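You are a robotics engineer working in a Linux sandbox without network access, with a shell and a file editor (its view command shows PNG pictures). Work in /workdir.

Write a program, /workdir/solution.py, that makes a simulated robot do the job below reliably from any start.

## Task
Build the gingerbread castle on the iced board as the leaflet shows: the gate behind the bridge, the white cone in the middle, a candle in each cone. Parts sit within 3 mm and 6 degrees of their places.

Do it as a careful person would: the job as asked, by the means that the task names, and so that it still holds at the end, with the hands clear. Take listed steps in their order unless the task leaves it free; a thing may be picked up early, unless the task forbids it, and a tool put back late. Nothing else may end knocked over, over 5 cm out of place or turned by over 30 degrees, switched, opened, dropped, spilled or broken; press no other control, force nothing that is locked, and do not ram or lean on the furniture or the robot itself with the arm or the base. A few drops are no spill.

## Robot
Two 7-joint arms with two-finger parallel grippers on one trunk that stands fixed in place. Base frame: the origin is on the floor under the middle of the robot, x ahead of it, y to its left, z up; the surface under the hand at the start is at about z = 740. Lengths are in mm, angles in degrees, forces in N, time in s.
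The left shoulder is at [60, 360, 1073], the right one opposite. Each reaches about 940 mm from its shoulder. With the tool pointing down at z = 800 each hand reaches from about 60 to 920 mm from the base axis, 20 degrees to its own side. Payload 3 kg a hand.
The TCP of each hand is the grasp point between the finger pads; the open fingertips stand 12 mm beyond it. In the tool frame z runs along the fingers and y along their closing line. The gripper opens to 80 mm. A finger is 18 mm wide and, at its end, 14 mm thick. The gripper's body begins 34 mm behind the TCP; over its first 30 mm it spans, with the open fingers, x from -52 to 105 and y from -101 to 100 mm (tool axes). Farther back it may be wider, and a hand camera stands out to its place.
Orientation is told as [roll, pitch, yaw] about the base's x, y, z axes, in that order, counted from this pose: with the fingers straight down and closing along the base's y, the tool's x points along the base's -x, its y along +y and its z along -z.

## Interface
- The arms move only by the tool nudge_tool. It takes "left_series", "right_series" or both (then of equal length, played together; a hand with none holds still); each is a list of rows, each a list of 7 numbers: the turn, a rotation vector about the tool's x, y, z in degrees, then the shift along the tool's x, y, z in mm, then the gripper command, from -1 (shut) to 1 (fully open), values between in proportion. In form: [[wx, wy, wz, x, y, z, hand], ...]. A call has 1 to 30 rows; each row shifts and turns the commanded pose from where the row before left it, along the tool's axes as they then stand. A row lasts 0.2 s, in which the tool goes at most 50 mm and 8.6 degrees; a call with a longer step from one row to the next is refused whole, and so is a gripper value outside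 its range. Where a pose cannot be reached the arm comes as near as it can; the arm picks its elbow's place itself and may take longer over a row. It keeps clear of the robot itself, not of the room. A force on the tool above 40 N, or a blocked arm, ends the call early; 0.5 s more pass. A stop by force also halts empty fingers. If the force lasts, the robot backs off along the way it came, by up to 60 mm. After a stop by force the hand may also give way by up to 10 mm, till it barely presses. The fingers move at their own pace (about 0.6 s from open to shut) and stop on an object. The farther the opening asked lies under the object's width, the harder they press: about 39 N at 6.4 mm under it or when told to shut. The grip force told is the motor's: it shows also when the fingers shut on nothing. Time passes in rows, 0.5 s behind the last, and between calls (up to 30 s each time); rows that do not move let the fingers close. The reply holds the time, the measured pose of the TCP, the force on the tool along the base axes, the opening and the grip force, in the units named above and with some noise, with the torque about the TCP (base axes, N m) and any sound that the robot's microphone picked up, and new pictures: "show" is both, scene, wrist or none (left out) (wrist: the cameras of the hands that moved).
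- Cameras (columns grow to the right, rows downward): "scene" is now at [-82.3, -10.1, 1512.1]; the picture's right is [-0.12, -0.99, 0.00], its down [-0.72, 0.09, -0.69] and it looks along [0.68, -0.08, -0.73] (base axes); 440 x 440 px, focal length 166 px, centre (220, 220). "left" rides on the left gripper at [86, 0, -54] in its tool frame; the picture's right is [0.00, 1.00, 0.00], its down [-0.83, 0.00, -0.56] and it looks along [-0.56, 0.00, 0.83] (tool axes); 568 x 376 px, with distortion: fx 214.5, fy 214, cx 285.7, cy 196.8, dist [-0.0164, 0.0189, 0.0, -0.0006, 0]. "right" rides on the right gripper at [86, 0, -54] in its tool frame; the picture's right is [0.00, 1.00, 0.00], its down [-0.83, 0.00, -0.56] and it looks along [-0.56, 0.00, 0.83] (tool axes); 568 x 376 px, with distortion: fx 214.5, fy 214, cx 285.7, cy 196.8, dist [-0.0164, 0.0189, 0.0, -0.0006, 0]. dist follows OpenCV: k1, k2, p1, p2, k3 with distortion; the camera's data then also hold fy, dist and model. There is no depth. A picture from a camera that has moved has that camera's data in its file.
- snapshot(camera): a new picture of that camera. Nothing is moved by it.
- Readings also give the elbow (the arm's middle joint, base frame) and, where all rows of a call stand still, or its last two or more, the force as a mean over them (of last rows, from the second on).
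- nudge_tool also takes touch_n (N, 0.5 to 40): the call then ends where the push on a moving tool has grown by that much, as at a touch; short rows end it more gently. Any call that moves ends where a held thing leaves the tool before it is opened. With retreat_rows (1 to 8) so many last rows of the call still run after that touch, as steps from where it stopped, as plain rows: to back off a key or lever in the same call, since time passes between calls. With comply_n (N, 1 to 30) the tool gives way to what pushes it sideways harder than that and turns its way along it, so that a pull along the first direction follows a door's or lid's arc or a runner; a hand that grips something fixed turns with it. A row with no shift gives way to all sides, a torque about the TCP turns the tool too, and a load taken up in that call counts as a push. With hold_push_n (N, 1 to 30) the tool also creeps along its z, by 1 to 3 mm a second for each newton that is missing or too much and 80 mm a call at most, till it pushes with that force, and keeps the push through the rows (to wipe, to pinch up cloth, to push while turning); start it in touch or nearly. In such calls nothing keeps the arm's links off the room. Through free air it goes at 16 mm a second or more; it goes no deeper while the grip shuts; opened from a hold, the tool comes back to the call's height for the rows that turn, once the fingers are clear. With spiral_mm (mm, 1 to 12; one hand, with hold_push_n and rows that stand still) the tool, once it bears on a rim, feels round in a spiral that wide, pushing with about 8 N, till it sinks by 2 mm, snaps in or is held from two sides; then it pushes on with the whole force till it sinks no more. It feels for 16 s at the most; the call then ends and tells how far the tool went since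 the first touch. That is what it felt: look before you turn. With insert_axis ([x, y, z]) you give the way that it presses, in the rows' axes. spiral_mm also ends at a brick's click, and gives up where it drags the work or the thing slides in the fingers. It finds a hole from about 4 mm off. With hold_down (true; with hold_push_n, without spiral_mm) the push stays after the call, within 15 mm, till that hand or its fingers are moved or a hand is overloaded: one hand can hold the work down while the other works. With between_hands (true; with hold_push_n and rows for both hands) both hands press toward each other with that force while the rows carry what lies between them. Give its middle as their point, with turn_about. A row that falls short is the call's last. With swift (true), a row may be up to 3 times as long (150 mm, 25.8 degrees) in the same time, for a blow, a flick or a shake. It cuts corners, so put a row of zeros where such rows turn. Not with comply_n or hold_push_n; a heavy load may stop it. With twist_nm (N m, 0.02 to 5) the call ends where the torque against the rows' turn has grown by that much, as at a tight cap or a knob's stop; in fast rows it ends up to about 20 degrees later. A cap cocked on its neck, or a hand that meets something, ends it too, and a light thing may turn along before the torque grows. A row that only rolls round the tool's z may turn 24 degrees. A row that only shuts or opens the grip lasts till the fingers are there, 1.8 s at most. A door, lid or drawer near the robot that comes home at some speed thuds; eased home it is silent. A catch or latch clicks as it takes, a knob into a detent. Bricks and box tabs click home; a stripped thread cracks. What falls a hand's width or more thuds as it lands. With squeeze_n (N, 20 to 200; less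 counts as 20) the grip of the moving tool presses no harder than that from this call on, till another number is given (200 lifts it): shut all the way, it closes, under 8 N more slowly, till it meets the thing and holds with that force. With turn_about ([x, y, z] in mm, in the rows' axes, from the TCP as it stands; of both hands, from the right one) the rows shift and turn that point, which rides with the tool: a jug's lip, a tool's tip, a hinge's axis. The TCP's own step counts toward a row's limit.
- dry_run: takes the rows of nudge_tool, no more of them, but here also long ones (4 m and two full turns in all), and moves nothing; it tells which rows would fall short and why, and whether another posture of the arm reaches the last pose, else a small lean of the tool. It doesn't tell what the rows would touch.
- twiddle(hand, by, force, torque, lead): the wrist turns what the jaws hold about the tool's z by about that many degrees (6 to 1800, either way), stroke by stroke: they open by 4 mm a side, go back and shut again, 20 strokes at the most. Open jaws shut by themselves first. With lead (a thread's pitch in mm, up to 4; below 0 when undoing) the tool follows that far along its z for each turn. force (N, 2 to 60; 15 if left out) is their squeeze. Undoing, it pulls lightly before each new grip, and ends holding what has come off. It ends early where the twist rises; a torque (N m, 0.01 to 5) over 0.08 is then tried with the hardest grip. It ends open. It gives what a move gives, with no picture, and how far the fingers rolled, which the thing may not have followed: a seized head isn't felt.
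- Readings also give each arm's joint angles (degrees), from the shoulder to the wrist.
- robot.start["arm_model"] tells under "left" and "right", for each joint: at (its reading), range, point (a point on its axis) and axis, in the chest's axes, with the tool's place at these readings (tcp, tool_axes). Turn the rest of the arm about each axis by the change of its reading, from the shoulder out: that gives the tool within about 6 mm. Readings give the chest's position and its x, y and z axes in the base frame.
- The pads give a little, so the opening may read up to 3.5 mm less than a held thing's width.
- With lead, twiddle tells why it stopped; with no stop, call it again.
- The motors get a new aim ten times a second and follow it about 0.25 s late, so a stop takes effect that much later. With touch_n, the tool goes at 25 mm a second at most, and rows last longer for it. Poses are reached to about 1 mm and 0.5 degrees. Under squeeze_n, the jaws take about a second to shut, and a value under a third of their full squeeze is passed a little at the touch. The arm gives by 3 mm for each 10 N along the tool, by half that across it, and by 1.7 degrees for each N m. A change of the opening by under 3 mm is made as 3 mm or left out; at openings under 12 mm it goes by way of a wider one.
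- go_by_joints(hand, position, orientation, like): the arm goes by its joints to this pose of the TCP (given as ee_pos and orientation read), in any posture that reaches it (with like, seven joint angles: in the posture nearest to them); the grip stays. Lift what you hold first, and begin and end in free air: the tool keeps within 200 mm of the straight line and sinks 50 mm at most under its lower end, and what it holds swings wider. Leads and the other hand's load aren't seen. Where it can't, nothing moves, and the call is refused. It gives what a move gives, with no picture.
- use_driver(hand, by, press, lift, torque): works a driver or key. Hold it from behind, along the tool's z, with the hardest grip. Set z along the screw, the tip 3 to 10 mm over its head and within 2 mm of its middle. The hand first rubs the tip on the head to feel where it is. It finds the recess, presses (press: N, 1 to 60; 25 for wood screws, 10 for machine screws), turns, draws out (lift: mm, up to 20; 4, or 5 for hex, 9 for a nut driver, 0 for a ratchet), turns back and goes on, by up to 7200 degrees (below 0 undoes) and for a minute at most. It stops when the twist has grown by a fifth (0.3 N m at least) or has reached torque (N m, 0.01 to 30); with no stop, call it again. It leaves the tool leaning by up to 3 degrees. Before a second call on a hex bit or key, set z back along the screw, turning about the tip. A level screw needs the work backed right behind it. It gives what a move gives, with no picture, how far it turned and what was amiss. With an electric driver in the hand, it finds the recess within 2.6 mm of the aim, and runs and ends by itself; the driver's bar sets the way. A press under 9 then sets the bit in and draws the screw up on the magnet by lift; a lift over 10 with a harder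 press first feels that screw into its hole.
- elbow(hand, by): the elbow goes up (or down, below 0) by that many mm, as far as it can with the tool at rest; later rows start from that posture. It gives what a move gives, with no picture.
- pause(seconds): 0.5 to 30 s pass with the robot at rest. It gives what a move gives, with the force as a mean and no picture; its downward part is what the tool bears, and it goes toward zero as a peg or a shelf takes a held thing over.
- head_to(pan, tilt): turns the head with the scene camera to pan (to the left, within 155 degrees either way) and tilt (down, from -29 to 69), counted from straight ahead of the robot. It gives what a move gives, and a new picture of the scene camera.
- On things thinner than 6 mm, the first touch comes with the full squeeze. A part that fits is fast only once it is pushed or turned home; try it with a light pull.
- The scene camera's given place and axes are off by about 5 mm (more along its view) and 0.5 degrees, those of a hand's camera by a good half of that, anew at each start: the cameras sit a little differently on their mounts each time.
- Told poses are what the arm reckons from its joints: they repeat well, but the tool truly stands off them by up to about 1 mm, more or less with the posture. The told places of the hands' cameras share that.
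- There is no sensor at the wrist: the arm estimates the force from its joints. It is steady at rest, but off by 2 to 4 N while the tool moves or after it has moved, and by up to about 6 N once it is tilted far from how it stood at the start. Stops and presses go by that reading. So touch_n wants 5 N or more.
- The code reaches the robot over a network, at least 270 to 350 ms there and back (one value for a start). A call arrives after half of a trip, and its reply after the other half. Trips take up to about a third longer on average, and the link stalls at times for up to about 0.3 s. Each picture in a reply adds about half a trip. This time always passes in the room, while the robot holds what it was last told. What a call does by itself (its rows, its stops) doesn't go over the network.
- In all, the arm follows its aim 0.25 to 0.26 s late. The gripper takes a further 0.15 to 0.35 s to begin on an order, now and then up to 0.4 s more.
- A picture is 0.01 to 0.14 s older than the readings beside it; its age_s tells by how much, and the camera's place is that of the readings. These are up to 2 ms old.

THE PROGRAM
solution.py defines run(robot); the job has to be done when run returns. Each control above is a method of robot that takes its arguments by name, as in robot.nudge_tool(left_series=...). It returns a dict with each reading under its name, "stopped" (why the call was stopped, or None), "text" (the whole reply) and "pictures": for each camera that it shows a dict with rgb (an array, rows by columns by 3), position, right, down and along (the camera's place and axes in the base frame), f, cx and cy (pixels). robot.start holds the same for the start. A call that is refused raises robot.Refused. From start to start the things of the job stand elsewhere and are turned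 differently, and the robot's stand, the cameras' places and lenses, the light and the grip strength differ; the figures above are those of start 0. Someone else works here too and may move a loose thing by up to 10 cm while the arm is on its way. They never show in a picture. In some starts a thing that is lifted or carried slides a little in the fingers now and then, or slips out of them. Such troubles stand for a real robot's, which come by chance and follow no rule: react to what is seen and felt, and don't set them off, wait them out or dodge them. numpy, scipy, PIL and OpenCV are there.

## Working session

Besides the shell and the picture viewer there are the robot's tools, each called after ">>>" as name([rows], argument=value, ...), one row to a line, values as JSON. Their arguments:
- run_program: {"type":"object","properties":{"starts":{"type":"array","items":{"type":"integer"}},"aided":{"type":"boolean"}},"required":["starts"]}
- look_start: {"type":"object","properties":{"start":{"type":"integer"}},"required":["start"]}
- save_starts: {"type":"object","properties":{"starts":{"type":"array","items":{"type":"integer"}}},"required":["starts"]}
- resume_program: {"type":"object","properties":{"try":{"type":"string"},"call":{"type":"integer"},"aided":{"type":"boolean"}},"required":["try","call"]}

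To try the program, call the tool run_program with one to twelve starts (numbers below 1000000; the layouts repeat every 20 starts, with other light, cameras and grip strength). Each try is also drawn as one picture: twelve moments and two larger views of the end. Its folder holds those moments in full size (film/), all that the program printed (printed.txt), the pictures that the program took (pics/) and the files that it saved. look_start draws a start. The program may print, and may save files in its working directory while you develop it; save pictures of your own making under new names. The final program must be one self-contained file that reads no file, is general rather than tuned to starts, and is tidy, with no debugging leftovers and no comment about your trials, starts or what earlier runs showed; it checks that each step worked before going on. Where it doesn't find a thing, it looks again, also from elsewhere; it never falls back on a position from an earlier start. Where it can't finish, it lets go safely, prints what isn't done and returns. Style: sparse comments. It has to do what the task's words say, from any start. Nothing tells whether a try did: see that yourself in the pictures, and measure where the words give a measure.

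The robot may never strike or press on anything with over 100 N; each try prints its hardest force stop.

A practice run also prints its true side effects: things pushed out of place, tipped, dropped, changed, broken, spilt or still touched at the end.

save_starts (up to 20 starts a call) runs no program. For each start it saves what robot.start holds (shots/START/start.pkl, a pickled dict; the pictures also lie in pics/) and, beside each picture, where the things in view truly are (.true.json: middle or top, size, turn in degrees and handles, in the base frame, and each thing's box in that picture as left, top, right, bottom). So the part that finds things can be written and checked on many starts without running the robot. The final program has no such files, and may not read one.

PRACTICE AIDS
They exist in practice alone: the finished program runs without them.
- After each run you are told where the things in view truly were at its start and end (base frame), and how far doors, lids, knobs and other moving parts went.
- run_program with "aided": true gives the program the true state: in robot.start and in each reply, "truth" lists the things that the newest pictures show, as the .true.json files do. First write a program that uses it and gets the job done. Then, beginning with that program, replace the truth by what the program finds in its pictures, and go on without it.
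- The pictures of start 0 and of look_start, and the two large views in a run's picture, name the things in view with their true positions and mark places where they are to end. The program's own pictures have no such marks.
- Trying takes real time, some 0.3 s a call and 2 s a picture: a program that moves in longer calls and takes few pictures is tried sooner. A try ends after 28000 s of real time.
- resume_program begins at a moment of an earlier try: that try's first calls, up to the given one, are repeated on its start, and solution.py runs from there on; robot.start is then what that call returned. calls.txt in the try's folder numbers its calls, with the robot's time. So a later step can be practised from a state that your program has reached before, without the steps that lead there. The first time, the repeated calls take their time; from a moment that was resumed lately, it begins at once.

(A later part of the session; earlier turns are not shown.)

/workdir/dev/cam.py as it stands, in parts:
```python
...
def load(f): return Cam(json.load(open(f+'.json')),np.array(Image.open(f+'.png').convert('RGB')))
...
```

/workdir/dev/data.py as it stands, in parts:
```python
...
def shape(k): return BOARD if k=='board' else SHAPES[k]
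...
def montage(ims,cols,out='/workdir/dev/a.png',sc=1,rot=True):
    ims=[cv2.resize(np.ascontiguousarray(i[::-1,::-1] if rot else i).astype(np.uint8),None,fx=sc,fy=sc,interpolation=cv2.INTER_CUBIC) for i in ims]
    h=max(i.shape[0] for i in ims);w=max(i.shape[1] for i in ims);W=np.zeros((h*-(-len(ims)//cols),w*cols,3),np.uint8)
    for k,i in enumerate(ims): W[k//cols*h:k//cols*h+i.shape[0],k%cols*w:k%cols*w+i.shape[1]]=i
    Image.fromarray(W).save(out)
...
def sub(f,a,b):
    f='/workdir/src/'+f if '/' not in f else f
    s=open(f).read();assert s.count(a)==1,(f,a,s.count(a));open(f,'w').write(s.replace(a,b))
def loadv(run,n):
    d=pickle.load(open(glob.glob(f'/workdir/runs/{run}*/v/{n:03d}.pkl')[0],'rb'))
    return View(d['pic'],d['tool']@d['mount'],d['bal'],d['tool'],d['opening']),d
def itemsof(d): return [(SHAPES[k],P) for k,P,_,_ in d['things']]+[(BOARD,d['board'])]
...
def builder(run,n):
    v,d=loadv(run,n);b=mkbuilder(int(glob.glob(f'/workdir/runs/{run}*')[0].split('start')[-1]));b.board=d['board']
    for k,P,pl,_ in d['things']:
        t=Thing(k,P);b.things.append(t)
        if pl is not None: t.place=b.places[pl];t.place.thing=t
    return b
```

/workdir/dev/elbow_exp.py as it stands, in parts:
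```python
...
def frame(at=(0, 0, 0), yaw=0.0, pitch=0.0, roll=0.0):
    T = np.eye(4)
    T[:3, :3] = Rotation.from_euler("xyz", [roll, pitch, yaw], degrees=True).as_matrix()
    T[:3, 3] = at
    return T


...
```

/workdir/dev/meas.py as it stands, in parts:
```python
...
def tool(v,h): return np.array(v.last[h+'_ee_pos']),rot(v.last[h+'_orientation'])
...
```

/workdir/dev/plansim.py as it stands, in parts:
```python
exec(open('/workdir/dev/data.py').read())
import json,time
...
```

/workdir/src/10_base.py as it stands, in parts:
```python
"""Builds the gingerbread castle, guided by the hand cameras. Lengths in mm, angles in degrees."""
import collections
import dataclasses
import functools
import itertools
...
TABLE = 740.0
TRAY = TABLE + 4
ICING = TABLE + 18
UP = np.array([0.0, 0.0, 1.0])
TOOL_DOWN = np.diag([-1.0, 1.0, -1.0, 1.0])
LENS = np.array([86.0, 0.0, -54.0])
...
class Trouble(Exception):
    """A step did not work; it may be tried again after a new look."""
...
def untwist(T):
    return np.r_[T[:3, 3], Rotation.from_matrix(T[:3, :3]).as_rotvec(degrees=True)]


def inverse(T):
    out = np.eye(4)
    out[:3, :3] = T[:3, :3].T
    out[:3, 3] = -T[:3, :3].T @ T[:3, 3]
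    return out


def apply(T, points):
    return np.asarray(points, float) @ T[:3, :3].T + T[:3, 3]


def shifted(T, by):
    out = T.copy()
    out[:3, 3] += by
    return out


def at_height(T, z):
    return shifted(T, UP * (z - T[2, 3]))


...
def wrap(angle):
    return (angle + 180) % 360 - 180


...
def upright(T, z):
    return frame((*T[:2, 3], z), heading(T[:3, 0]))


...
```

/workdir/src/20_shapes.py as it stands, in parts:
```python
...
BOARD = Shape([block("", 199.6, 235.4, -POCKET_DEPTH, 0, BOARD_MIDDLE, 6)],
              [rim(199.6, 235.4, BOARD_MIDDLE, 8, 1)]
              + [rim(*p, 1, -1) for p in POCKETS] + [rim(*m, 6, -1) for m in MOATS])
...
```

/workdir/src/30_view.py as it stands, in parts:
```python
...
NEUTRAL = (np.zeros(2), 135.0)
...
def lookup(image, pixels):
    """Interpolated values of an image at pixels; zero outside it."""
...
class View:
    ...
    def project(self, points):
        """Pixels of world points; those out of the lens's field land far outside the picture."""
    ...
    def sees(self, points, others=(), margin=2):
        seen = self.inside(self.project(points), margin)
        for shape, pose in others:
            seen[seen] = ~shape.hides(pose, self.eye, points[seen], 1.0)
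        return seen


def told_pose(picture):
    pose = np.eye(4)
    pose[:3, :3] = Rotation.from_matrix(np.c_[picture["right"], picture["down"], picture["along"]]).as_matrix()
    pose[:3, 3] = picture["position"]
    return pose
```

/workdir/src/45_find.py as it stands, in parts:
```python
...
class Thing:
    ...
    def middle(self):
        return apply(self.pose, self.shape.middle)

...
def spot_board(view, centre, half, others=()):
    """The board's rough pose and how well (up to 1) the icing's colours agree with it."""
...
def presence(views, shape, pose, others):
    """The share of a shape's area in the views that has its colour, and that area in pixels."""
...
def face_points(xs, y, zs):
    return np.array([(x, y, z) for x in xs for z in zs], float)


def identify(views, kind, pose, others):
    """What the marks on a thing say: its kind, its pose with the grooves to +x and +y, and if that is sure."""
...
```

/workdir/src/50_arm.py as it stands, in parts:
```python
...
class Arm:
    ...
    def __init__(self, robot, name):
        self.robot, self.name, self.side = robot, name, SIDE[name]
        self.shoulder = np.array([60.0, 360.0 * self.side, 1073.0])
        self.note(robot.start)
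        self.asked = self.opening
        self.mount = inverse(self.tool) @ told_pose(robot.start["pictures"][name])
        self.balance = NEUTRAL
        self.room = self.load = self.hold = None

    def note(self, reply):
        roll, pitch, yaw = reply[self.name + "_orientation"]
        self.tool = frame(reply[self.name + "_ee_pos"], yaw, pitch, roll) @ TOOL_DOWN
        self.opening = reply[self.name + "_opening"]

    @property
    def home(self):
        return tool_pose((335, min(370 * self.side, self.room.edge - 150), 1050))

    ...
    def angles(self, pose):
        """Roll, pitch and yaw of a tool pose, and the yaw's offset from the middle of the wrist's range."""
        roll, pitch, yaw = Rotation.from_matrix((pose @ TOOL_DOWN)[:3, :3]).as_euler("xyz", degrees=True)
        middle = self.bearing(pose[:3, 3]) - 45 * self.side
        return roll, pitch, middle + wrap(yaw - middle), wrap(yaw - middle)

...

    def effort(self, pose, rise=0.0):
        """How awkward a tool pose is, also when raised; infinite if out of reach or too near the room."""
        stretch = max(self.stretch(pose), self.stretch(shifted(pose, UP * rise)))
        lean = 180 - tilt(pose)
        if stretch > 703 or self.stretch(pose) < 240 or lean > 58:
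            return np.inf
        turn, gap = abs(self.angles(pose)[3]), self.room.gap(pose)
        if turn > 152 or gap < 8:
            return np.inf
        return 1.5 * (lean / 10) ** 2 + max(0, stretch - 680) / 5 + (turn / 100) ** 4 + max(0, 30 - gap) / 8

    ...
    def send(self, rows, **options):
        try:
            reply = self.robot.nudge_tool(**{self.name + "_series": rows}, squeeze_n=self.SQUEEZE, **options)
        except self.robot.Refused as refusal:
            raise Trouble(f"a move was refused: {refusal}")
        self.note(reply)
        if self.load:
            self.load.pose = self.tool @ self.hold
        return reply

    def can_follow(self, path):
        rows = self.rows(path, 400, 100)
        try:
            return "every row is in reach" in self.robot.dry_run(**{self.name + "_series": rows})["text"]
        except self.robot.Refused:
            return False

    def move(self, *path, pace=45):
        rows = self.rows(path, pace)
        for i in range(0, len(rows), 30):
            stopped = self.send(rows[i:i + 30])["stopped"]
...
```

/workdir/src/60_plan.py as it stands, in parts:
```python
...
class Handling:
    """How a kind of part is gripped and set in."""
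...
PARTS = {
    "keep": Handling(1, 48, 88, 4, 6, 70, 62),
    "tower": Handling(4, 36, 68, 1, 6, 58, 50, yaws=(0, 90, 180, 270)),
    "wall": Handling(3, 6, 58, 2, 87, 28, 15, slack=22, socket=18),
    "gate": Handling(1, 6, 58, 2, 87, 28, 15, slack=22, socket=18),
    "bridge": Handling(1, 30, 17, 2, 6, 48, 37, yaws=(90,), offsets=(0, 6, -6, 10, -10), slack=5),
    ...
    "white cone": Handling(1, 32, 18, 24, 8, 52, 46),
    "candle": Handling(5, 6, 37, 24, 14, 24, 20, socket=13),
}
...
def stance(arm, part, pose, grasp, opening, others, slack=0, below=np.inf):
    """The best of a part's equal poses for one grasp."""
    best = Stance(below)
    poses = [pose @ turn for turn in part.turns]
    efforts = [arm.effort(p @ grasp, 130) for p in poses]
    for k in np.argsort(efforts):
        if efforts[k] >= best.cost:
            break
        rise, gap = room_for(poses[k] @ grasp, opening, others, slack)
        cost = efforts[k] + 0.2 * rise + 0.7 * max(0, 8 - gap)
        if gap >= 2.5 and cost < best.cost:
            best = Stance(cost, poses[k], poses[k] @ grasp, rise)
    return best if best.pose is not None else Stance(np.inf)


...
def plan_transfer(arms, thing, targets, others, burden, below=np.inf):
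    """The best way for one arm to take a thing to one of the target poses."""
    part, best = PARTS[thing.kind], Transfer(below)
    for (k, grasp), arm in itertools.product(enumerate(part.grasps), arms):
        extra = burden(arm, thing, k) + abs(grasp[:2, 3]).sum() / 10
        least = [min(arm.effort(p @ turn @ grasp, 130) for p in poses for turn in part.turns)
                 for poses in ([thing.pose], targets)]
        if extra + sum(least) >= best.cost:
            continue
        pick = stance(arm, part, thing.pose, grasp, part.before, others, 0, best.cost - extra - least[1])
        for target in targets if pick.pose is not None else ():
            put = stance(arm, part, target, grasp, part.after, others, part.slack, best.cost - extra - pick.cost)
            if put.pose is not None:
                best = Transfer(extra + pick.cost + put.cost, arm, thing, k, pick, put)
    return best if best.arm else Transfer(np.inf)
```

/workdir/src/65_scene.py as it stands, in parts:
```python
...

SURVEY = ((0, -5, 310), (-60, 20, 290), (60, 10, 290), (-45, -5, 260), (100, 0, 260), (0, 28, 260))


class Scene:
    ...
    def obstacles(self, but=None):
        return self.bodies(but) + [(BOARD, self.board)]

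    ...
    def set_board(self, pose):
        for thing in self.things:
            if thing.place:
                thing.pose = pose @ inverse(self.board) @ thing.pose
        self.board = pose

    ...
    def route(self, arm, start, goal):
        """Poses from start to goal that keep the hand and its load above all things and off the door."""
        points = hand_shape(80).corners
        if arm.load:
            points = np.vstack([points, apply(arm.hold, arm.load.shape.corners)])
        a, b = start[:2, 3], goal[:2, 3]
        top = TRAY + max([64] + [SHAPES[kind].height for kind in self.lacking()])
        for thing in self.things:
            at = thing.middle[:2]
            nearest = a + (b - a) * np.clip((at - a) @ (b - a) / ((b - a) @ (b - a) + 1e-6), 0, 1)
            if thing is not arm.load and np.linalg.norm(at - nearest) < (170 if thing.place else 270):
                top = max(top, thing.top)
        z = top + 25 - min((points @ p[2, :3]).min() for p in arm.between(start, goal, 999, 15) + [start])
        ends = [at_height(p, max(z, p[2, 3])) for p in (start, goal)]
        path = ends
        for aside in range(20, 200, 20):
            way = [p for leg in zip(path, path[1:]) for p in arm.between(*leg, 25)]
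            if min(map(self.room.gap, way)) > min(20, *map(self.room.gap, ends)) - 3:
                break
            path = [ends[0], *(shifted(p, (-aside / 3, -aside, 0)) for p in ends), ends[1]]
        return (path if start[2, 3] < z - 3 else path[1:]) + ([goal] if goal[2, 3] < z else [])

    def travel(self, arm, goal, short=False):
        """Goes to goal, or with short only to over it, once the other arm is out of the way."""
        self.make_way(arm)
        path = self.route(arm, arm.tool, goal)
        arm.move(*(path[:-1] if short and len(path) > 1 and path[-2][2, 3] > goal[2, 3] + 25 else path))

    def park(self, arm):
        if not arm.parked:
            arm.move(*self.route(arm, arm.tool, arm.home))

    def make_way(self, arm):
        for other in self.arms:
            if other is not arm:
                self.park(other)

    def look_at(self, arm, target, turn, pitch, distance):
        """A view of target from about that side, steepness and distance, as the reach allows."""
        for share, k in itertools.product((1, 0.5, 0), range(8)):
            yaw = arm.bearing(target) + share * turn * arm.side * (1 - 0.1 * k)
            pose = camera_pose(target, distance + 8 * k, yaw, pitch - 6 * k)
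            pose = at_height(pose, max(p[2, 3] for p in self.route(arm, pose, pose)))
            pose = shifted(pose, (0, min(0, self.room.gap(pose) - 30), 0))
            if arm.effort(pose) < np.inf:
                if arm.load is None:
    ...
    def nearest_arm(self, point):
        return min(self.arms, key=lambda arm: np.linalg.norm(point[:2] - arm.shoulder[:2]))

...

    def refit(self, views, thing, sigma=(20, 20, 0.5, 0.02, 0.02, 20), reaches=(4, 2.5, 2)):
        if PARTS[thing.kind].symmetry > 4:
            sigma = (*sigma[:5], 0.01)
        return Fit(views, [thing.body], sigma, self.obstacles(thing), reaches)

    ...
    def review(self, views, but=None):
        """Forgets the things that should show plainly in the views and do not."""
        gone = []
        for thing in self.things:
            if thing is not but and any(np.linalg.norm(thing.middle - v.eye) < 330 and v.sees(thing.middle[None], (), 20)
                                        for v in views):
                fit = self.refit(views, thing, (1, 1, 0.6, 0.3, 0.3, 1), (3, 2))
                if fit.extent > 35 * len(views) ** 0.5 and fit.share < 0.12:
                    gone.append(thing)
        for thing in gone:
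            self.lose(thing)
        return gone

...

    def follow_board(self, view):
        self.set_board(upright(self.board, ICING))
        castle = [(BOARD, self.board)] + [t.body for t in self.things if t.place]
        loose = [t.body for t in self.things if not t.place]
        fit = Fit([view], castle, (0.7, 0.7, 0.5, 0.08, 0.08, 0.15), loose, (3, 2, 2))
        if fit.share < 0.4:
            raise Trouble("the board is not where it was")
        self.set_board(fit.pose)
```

View /workdir/dev/a.png

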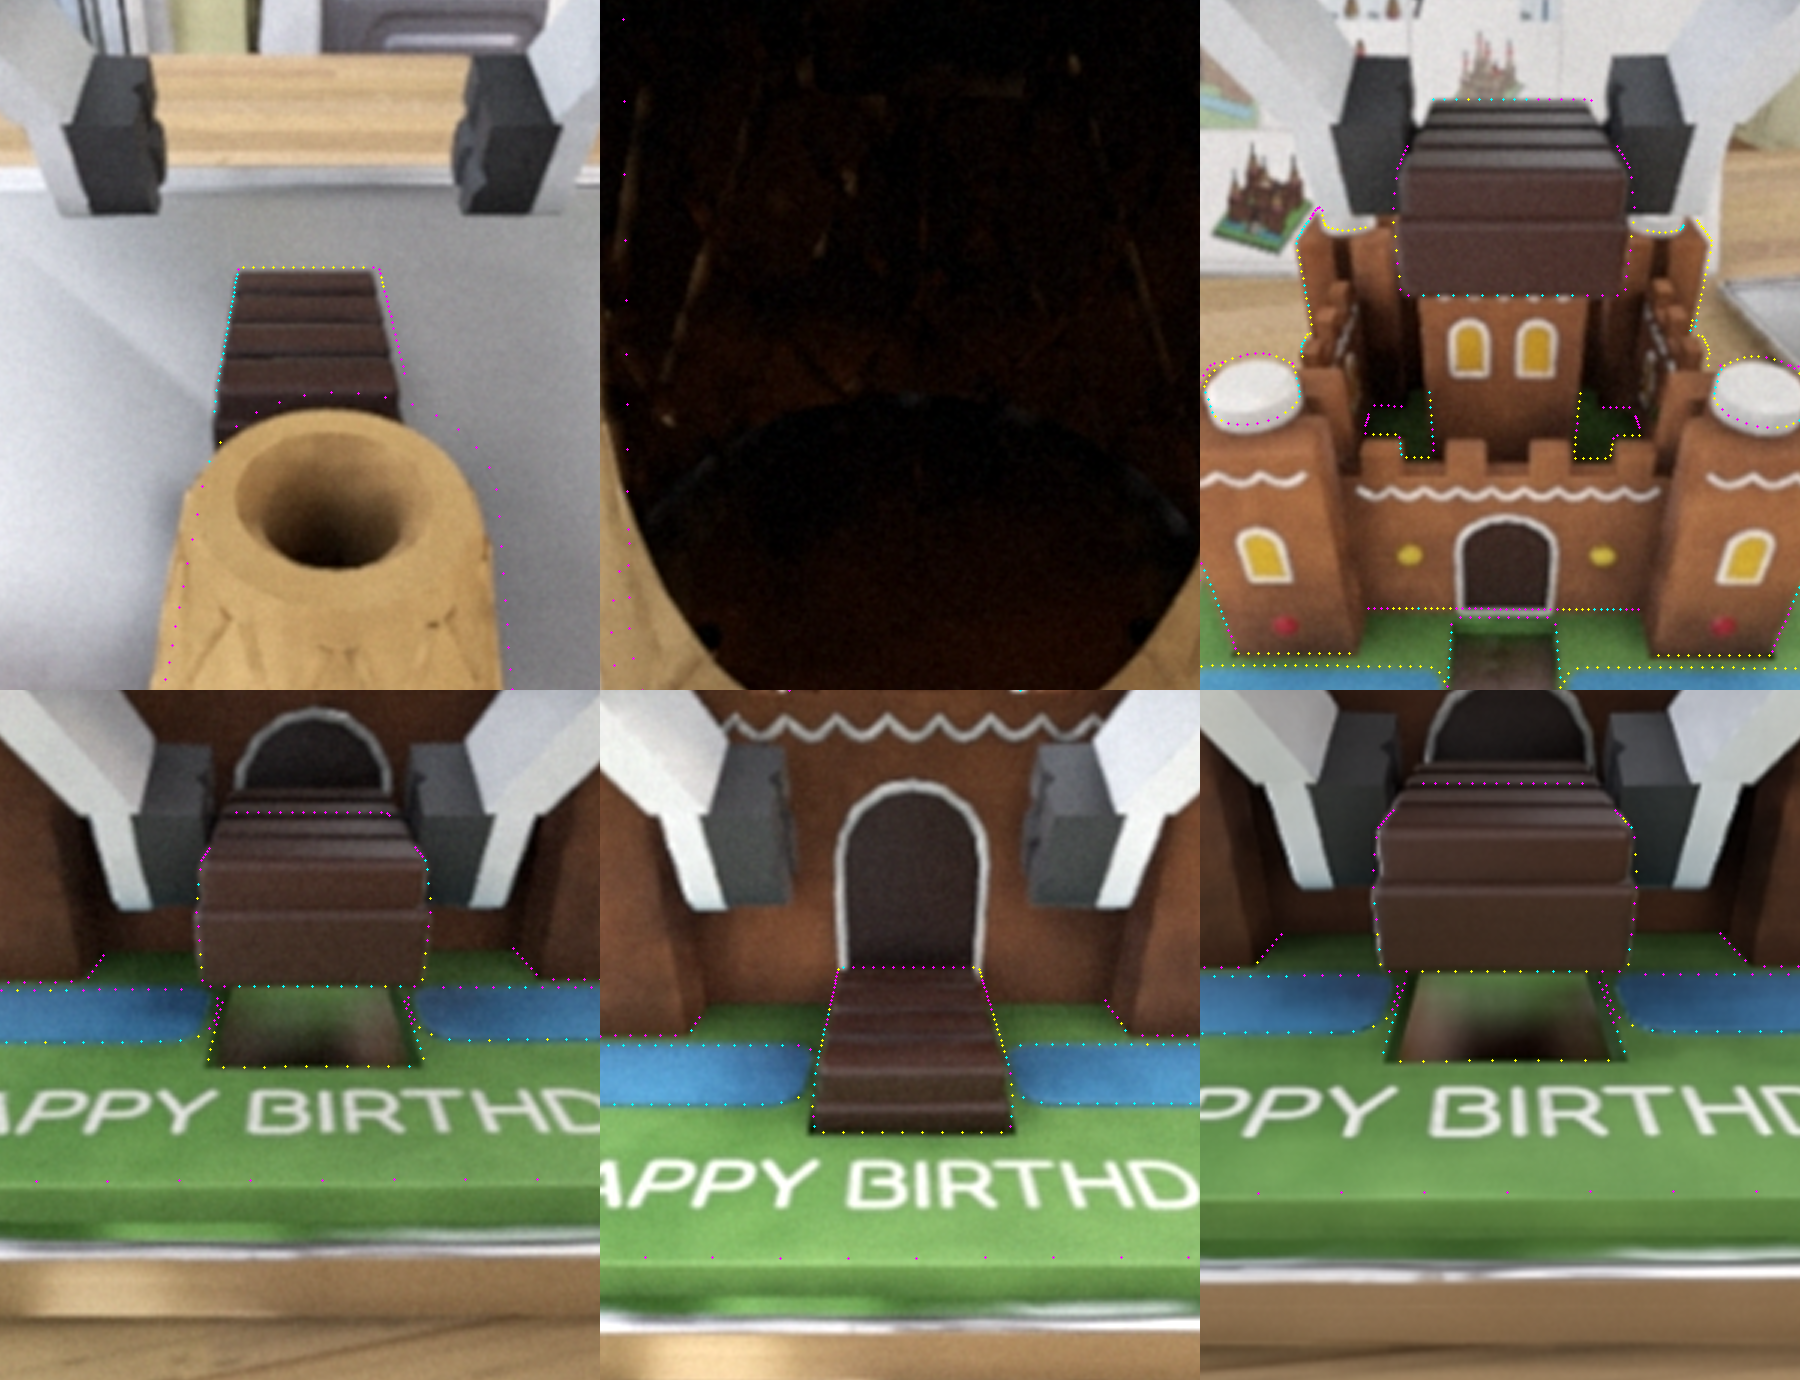

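```bash
cd /workdir && python3 - <<'E'
exec(open('dev/data.py').read())
# ---- arm
sub('50_arm.py','''        self.opening = reply[self.name + "_opening"]
''','''        self.opening = reply[self.name + "_opening"]
        self.joints = np.array(reply[self.name + "_joint angles"])
        if self.load:
            self.load.pose = self.tool @ self.hold
''')
sub('50_arm.py','''        self.note(robot.start)
        self.asked = self.opening
        self.mount = inverse(self.tool) @ told_pose(robot.start["pictures"][name])
        self.balance = NEUTRAL
        self.room = self.load = self.hold = None
''','''        self.room = self.load = self.hold = None
        self.note(robot.start)
        self.asked = self.opening
        self.mount = inverse(self.tool) @ told_pose(robot.start["pictures"][name])
        self.balance = NEUTRAL
''')
sub('50_arm.py','''        self.note(reply)
        if self.load:
            self.load.pose = self.tool @ self.hold
        return reply
''','''        self.note(reply)
        if self.load and self.opening < 2.5:
            raise Trouble(f"the {self.load.kind} has slipped out of the hand")
        return reply

    def straighten(self):
        """Takes back the sideways swing that the elbow gathers as the hand turns; the hand stays."""
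        swing = self.joints[2] + 6 * self.side
        if abs(swing) > 12:
            roll, pitch, yaw, _ = self.angles(self.tool)
            like = self.joints + swing * np.array([1.0, 0, -1.1, 0, 0, 0, 0])
            with contextlib.suppress(self.robot.Refused):
                self.note(self.robot.go_by_joints(hand=self.name, position=self.tool[:3, 3].tolist(),
                                                  orientation=[roll, pitch, wrap(yaw)], like=like.tolist()))
''')
sub('10_base.py','import collections\n','import collections\nimport contextlib\n')
sub('10_base.py','ICING = TABLE + 18\n','ICING = TABLE + 18\nCRUISE = TABLE + 250\n')
sub('50_arm.py','''    def effort(self, pose, rise=0.0):
        """How awkward a tool pose is, also when raised; infinite if out of reach or too near the room."""
        stretch = max(self.stretch(pose), self.stretch(shifted(pose, UP * rise)))''','''    def effort(self, pose):
        """How awkward a tool pose is, also when raised; infinite if out of reach or too near the room."""
        stretch = max(self.stretch(pose), self.stretch(at_height(pose, CRUISE)))''')
sub('60_plan.py','arm.effort(p @ grasp, 130)','arm.effort(p @ grasp)')
sub('60_plan.py','arm.effort(p @ turn @ grasp, 130)','arm.effort(p @ turn @ grasp)')
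sub('60_plan.py','Handling(1, 48, 88,','Handling(1, 48, 83,')
sub('60_plan.py','Handling(4, 36, 68,','Handling(4, 36, 63,')
sub('60_plan.py','Handling(5, 6, 37,','Handling(5, 6, 33,')
# ---- scene
sub('65_scene.py','''            points = np.vstack([points, apply(arm.hold, arm.load.shape.corners)])''','''            points = np.vstack([points, apply(arm.hold, arm.load.shape.corners) + (0, 0, 12)])''')
sub('65_scene.py','''        self.make_way(arm)
        path = self.route(arm, arm.tool, goal)
        arm.move(*(path[:-1] if short and len(path) > 1 and path[-2][2, 3] > goal[2, 3] + 25 else path))

    def park(self, arm):
        if not arm.parked:
            arm.move(*self.route(arm, arm.tool, arm.home))

    def make_way(self, arm):
        for other in self.arms:
            if other is not arm:
                self.park(other)
''','''        self.make_way(arm)
        path = self.route(arm, arm.tool, goal)
        top = max(p[2, 3] for p in path)
        if path[0][2, 3] > arm.tool[2, 3] and np.allclose(path[0][:2], arm.tool[:2]):
            arm.move(path.pop(0))
        arm.straighten()
        down = len(path) > 1 and goal[2, 3] < top - 25
        arm.move(*(path[:-1] if down else path))
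        arm.straighten()
        if down and not short:
            arm.move(goal)

    def park(self, arm):
        if not arm.parked:
            arm.move(*self.route(arm, arm.tool, arm.home))

    def make_way(self, arm):
        for other in self.arms:
            if other is not arm:
                self.park(other)
''')
sub('65_scene.py','''        gone = []
        for thing in self.things:
            if thing is not but and any(np.linalg.norm(thing.middle - v.eye) < 330 and v.sees(thing.middle[None], (), 20)
                                        for v in views):
                fit = self.refit(views, thing, (1, 1, 0.6, 0.3, 0.3, 1), (3, 2))
                if fit.extent > 35 * len(views) ** 0.5 and fit.share < 0.12:
                    gone.append(thing)
''','''        gone = []
        for thing in self.things:
            near = [v for v in views if np.linalg.norm(thing.middle - v.eye) < 380 and v.sees(thing.middle[None], (), 20)]
            colour, area = presence(near, *thing.body, self.obstacles(thing))
            if thing is not but and area > 40 and colour < 0.25:
                fit = self.refit(near, thing, RESTING, (3, 2))
                if fit.extent > 25 and fit.share < 0.15:
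                    gone.append(thing)
''')
sub('65_scene.py','''(0, 28, 260))
''','''(0, 28, 260))
RESTING = (0.8, 0.8, 0.6, 0.4, 0.4, 1)
''')
s=open('src/65_scene.py').read()
s=s[:s.index('    def follow_board')]+'''    def follow_board(self, views):
        def fit_at(pose, sigma, reaches):
            castle = [(t.shape, pose @ inverse(self.board) @ t.pose) for t in self.things if t.place]
            return Fit(views, [(BOARD, pose), *castle], sigma, [t.body for t in self.things if not t.place], reaches)
        fit = fit_at(upright(self.board, ICING), (0.7, 0.7, 0.5, 0.08, 0.08, 0.15), (3, 2, 2))
        if fit.share < 0.4:
            guesses = [self.board] + [spot_board(v, self.centre, 180)[0] for v in views]
            fits = [fit_at(upright(g, ICING), (8, 8, 0.5, 0.08, 0.08, 4), (12, 10, 6, 4, 2.5, 2)) for g in guesses]
            fit = max(fits, key=lambda fit: fit.share)
            if fit.share < 0.45:
                raise Trouble("the board is not where it was")
        self.set_board(fit.pose)

    def verify(self, thing, views, marks):
        """Takes a part off the list of placed ones if it sits askew or, with marks, is the wrong one or way round."""
        seat, part = self.board @ thing.place.pose, PARTS[thing.kind]
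        seated = self.refit(views, thing, RESTING, (3, 2))
        free = max((self.refit(views, Thing(thing.kind, shifted(thing.pose, UP * z)), (2, 2, 3, 3, 3, 3), (5, 3, 2), thing)
                    for z in range(0, 20, 4)), key=lambda fit: fit.share)
        off = untwist(inverse(thing.pose) @ free.pose)
        askew = np.linalg.norm(free.pose[:3, 3] - seat[:3, 3] + (0, 0, 0)) > 2.8 or np.linalg.norm(off[3:]) > 5
        kind, pose, sure = identify(views, thing.kind, thing.pose, self.obstacles(thing))
        if askew and free.extent > 30 and free.share > max(0.4, seated.share + 0.15):
            thing.pose = free.pose
        elif marks and sure and (kind != thing.kind or not np.allclose(pose, thing.pose)):
            thing.kind, thing.pose = kind, pose
        else:
            return True
        thing.place.thing = thing.place = None
        return False

    def inspect(self, step=None):
        """Looks at the castle from three sides and tells whether its parts sit right."""
        arm = self.nearest_arm(self.centre)
        views = [self.look_at(arm, self.board[:3, 3] + UP * 50, *side) for side in ((0, 0, 270), (-65, 10, 270), (65, 10, 270))]
        self.follow_board(views)
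        gone = self.review(views)
        return all([self.verify(t, views, t.place.step == step) for t in self.things if t.place]) and not gone
'''
open('src/65_scene.py','w').write(s)
sub('65_scene.py','''reaches=(4, 2.5, 2)):
        if PARTS[thing.kind].symmetry > 4:
            sigma = (*sigma[:5], 0.01)
        return Fit(views, [thing.body], sigma, self.obstacles(thing), reaches)''','''reaches=(4, 2.5, 2), but=None):
        if PARTS[thing.kind].symmetry > 4:
            sigma = (*sigma[:5], 0.01)
        return Fit(views, [thing.body], sigma, self.obstacles(but or thing), reaches)''')
E
cat > dev/t.py <<'E'
exec(open('/workdir/dev/data.py').read())
import time
for run,ns in (('010_start39',(114,115,116)),('010_start28',None),('010_start20',None)):
    N=len(glob.glob(f'runs/{run}/v/*'));ns=(N-5,N-4,N-3)
    b=builder(run,ns[0]);views=[loadv(run,n)[0] for n in ns];t=time.time();b.follow_board(views);print(run,[t.kind for t in b.review(views)])
    for th in b.things:
        seat=b.board@th.place.pose;s=b.refit(views,th,RESTING,(3,2))
        F=[b.refit(views,Thing(th.kind,shifted(th.pose,UP*z)),(2,2,3,3,3,3),(5,3,2),th) for z in range(0,20,4)];f=max(F,key=lambda f:f.share)
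        # the same when it truly sits 6 or 12 higher than assumed
        alt=[b.refit(views,Thing(th.kind,shifted(th.pose,-UP*z)),RESTING,(3,2),th).share for z in (4,8)]
        k,p,sure=identify(views,th.kind,th.pose,b.obstacles(th))
        print('%-10s'%th.kind,'%.2f %.2f n%3d'%(s.share,f.share,f.extent),untwist(inverse(th.pose)@f.pose).round(1),np.round(alt,2),sure,k==th.kind and np.allclose(p,th.pose))
    print(time.time()-t)
E
python3 dev/t.py
```

```text
010_start39 []
wall       0.72 0.80 n182 [ 0.3  1.4  2.1  0.8  0.5 -0.2] [0.68 0.74] True True
wall       0.59 0.62 n171 [ 0.1 -0.5 -0.1 -0.7  1.4 -0.3] [0.68 0.41] True True
wall       0.40 0.59 n199 [-0.4 -3.8  0.8 -2.8 -1.   0.7] [0.46 0.41] True True
gate       0.55 0.70 n207 [-0.2 -4.4 -1.1 -3.7 -0.7  0. ] [0.68 0.36] True True
candle     0.85 0.86 n159 [-0.4 -0.9 -0.4 -0.4 -0.  -0. ] [0.83 0.8 ] True True
candle     0.81 0.82 n143 [-0.2  0.5 -0.5 -0.  -0.6  0. ] [0.78 0.79] True True
candle     0.84 0.86 n171 [ 0.1  0.6  0.6  0.6 -0.1  0. ] [0.83 0.83] True True
candle     0.85 0.85 n161 [-0.1  0.3  0.3 -0.1 -0.2 -0. ] [0.81 0.8 ] True True
candle     0.78 0.78 n132 [-0.5  0.3 -0.2  0.3  0.  -0. ] [0.76 0.73] True True
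keep       0.48 0.51 n 88 [-0.1  0.2 -1.6 -0.2 -0.4  0.7] [0.53 0.54] True True
tower      0.63 0.65 n 74 [ 0.   0.1  0.7  0.   0.1 -0.1] [0.54 0.49] False True
tower      0.68 0.67 n 72 [ 0.8 -0.   0.2  0.7 -0.5  0.5] [0.57 0.46] False True
tower      0.42 0.44 n 86 [ 0.2  1.  -0.4  0.6  0.4 -0.9] [0.42 0.42] False True
tower      0.62 0.62 n 70 [ 0.2  0.1 -0.1 -0.4 -0.1 -0.2] [0.58 0.49] False True
pink cone  0.45 0.45 n327 [ 0.2 -0.6  0.9 -0.2 -0.9 -0. ] [0.28 0.15] True True
pink cone  0.46 0.47 n331 [-0.4 -0.4  1.3 -0.4 -0.1 -0. ] [0.34 0.19] True True
white cone 0.54 0.55 n334 [ 0.4  0.1  0.4 -0.5 -0.3  0. ] [0.33 0.22] True True
pink cone  0.45 0.45 n304 [-0.  -0.3  0.3  0.1  0.1  0. ] [0.32 0.18] True True
pink cone  0.52 0.53 n323 [ 0.8  0.1  1.4  0.2 -0.4 -0. ] [0.24 0.13] True True
bridge     0.62 0.63 n130 [ 0.   0.2  1.9 -0.2 -0.1 -0.2] [0.49 0.31] True True
10.166703939437866
010_start28 []
wall       0.55 0.62 n152 [-0.2  0.9  0.1  1.  -0.1  0.5] [0.56 0.39] True True
wall       0.57 0.56 n169 [-0.4  0.   0.1 -0.6  0.1 -0. ] [0.67 0.42] True True
wall       0.60 0.57 n219 [ 0.1  1.7 -0.7  1.1  0.2  0. ] [0.65 0.59] False True
gate       0.45 0.45 n236 [-0.1 -1.5 -0.5 -0.4 -0.4  0.1] [0.6  0.38] False False
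candle     0.87 0.87 n156 [-0.2  0.1 -0.3 -0.1  0.4  0. ] [0.83 0.85] True True
candle     0.84 0.83 n147 [-0.7 -0.1 -0.5  0.1  0.  -0. ] [0.81 0.78] True True
candle     0.81 0.82 n143 [ 0.2  0.1 -0.8 -0.3 -0.5 -0. ] [0.8  0.78] True True
candle     0.82 0.83 n156 [-0.4 -0.1 -0.4 -0.  -0.   0. ] [0.79 0.77] True True
candle     0.83 0.84 n150 [-0.1  0.3 -0.2  0.   0.3 -0. ] [0.8  0.79] True True
keep       0.48 0.48 n 93 [-0.2  0.1 -0.2  0.1 -0.1 -0.2] [0.46 0.41] True True
tower      0.57 0.59 n 73 [-0.1  0.1 -1.3  0.2 -0.3  0.9] [0.57 0.49] False True
tower      0.71 0.74 n 69 [-0.3 -0.2  0.   0.2 -0.  -0.6] [0.7  0.68] False True
tower      0.44 0.47 n 75 [ 0.1 -0.2 -0.4  0.   0.5  0.4] [0.43 0.39] False True
tower      0.40 0.42 n 73 [ 0.  -0.3 -0.4 -0.7  0.3  0.1] [0.42 0.41] True True
pink cone  0.59 0.60 n272 [-0.4 -0.1  0.9 -0.6  0.3 -0. ] [0.34 0.17] True True
pink cone  0.45 0.46 n328 [-0.1 -0.1  0.9  0.1 -0.1  0. ] [0.25 0.14] True True
pink cone  0.46 0.45 n330 [ 0.6  0.2  0.6 -0.3 -0.3 -0. ] [0.3 0.2] True True
white cone 0.62 0.62 n329 [ 0.2  0.3  0.7 -0.4  0.3  0. ] [0.39 0.3 ] True True
pink cone  0.50 0.50 n328 [ 0.  -0.3  0.8 -0.1 -0.1 -0. ] [0.33 0.18] True True
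bridge     0.62 0.63 n123 [-0.1 -0.9 -0.4  0.4  0.1  0.4] [0.52 0.18] True True
10.720571756362915
010_start20 []
wall       0.64 0.72 n156 [ 1.  -0.8 -0.8 -0.4  0.6 -0.8] [0.76 0.36] True True
wall       0.49 0.70 n205 [-0.3 -3.   0.6 -2.3  0.2 -0.3] [0.55 0.55] True True
wall       0.70 0.77 n178 [-0.8  1.5  1.5  0.9 -0.5 -0.3] [0.56 0.47] True True
gate       0.53 0.56 n147 [ 0.3 -2.2 -1.1 -0.6  1.3  0.3] [0.67 0.37] True True
candle     0.80 0.81 n157 [ 0.1 -0.1 -0.1  0.2  0.1 -0. ] [0.78 0.75] True True
candle     0.85 0.85 n169 [-0.   0.  -0.6 -0.2 -0.2  0. ] [0.84 0.81] True True
candle     0.85 0.85 n157 [-0.2 -0.2 -0.   0.2  0.5 -0. ] [0.83 0.82] True True
candle     0.81 0.80 n128 [-0.1  0.1 -0.9 -0.1  0.2  0. ] [0.79 0.77] True True
candle     0.77 0.79 n145 [-0.1 -0.1 -0.3 -0.1 -0.5  0. ] [0.77 0.75] True True
keep       0.56 0.59 n 90 [-0.1 -0.2 -1.4 -0.4 -0.5  0.4] [0.6  0.58] True True
tower      0.76 0.75 n 85 [-0.4  0.1  0.5 -0.1 -0.   0.2] [0.71 0.62] False True
tower      0.44 0.46 n 86 [-0.   0.2 -0.2 -0.6  0.3 -0.4] [0.48 0.51] False True
tower      0.71 0.72 n 73 [-0.4  0.3 -0.8 -0.2 -0.   1.1] [0.69 0.62] False True
tower      0.74 0.75 n 70 [ 0.2 -0.2 -0.3 -0.1 -0.1  0.5] [0.67 0.53] False True
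pink cone  0.51 0.52 n331 [ 0.1 -0.4  0.7  0.2  0.   0. ] [0.32 0.19] True True
pink cone  0.49 0.49 n328 [-0.3 -0.4  0.2 -0.3  0.1  0. ] [0.34 0.25] True True
white cone 0.64 0.65 n332 [-0.1  0.1  0.4  0.2  0.1 -0. ] [0.41 0.31] True True
pink cone  0.50 0.52 n300 [ 0.4 -0.4  0.9 -0.  -0.5  0. ] [0.36 0.18] True True
bridge     0.70 0.71 n126 [-0.  -0.4 -0.7  0.  -0.1 -0.3] [0.61 0.42] True True
pink cone  0.59 0.59 n316 [ 0.   0.1  0.4 -0.2  0.  -0. ] [0.4  0.27] True True
10.433695316314697
```

```bash
cd /workdir && cat > dev/t2.py <<'E'
exec(open('/workdir/dev/data.py').read())
best={'wall':[],'gate':[]}
for run in ('010_start39','010_start28','010_start37'):
  for n in range(13,len(glob.glob(f'runs/{run}/v/*'))+1):
    v,d=loadv(run,n);items=itemsof(d)
    for i,(k,P,pl,held) in enumerate(d['things']):
        if k not in best or held: continue
        for yaw in (0,180):
            Q=P@frame(yaw=yaw);pts=apply(Q,face_points((-30,0,30),2.9,(15,45)));ray=v.eye-pts.mean(0)
            size=ray@Q[:3,1]*214/(ray@ray)
            if size>.8 and v.sees(pts,v.hand+items[:i]+items[i+1:]).all(): best[k].append((size,run,n,i,yaw))
ims=[]
for k in best:
  seen=set()
  for size,run,n,i,yaw in sorted(best[k],reverse=True):
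    if run in seen: continue
    seen.add(run);v,d=loadv(run,n);Q=d['things'][i][1]@frame(yaw=yaw);print(k,size,run,n)
    X,Z=np.meshgrid(np.arange(-50,50,1/6),np.arange(70,-2,-1/6));px=v.project(apply(Q,np.stack([X,0*X+2.9,Z],-1)))
    im=np.ascontiguousarray(lookup(v.rgb,px).astype(np.uint8));w=lookup(v.maps['window'],px)>.5
    lab,c=ndimage.label(w)
    for j in range(1,c+1):
        m=lab==j
        if m.sum()>200: print('   ',np.array([X[m].min(),X[m].max(),Z[m].min(),Z[m].max()]).round(1))
    for x in range(-50,50,10): cv2.line(im,((x+50)*6,0),((x+50)*6,500),(0,255,255),1)
    for z in range(0,70,10): cv2.line(im,(0,(70-z)*6),(600,(70-z)*6),(0,255,255),1)
    ims.append(im)
montage(ims,3,rot=False)
E
python3 dev/t2.py
```

```text
Traceback (most recent call last):
  File "/workdir/dev/t2.py", line 27, in <module>
    montage(ims,3,rot=False)
    ~~~~~~~^^^^^^^^^^^^^^^^^
  File "<string>", line 23, in montage
ValueError: max() iterable argument is empty
```

View /workdir/dev/a.png

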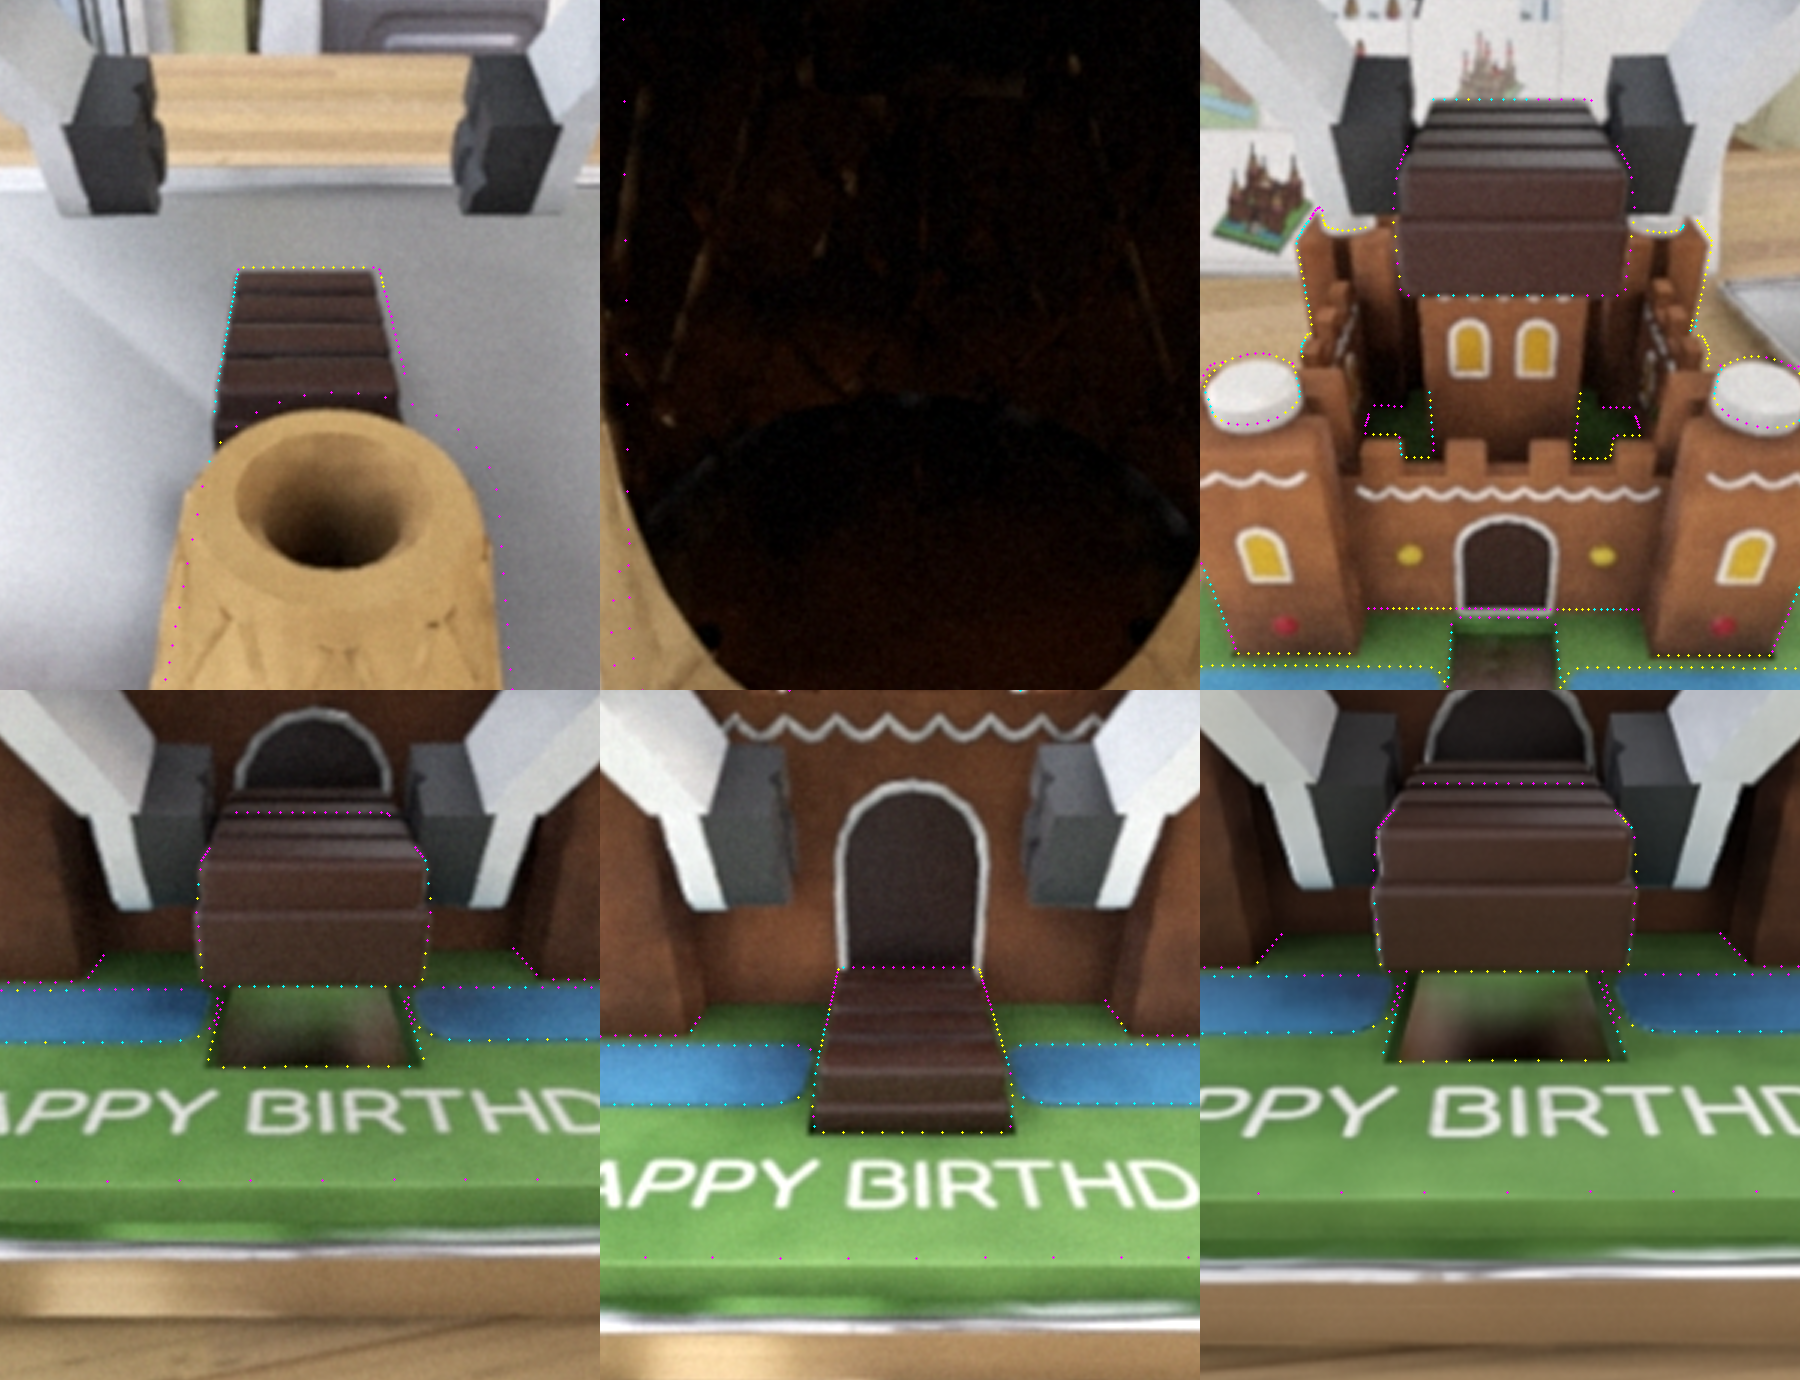

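```bash
cd /workdir && sed -i 's/size>.8/size>.35/' dev/t2.py && python3 dev/t2.py
```

```text
wall 0.7491906051057344 010_start37 71
    [15.2 24.8 21.  38.7]
    [-25.  -15.7  21.   38.5]
wall 0.719028844012316 010_start28 40
    [-30.7 -26.   68.2  70. ]
    [-23.3 -15.   21.5  39.2]
    [19.  23.2 22.8 31.8]
wall 0.6618767098205772 010_start39 44
    [-24.7 -15.3  21.5  40.3]
    [16.2 24.7 21.3 39.7]
gate 0.7873189643675048 010_start37 63
    [-30.  -22.2  22.   32. ]
    [26.2 34.5 21.8 31.7]
gate 0.7696525814448721 010_start28 61
    [-23.3 -18.3  64.5  70. ]
    [-33.8 -26.2  23.   33.3]
    [21.8 29.8 22.8 32.7]
gate 0.7505893380253825 010_start39 61
    [23.7 32.  19.8 30. ]
    [-32.7 -25.3  20.3  29.8]
```

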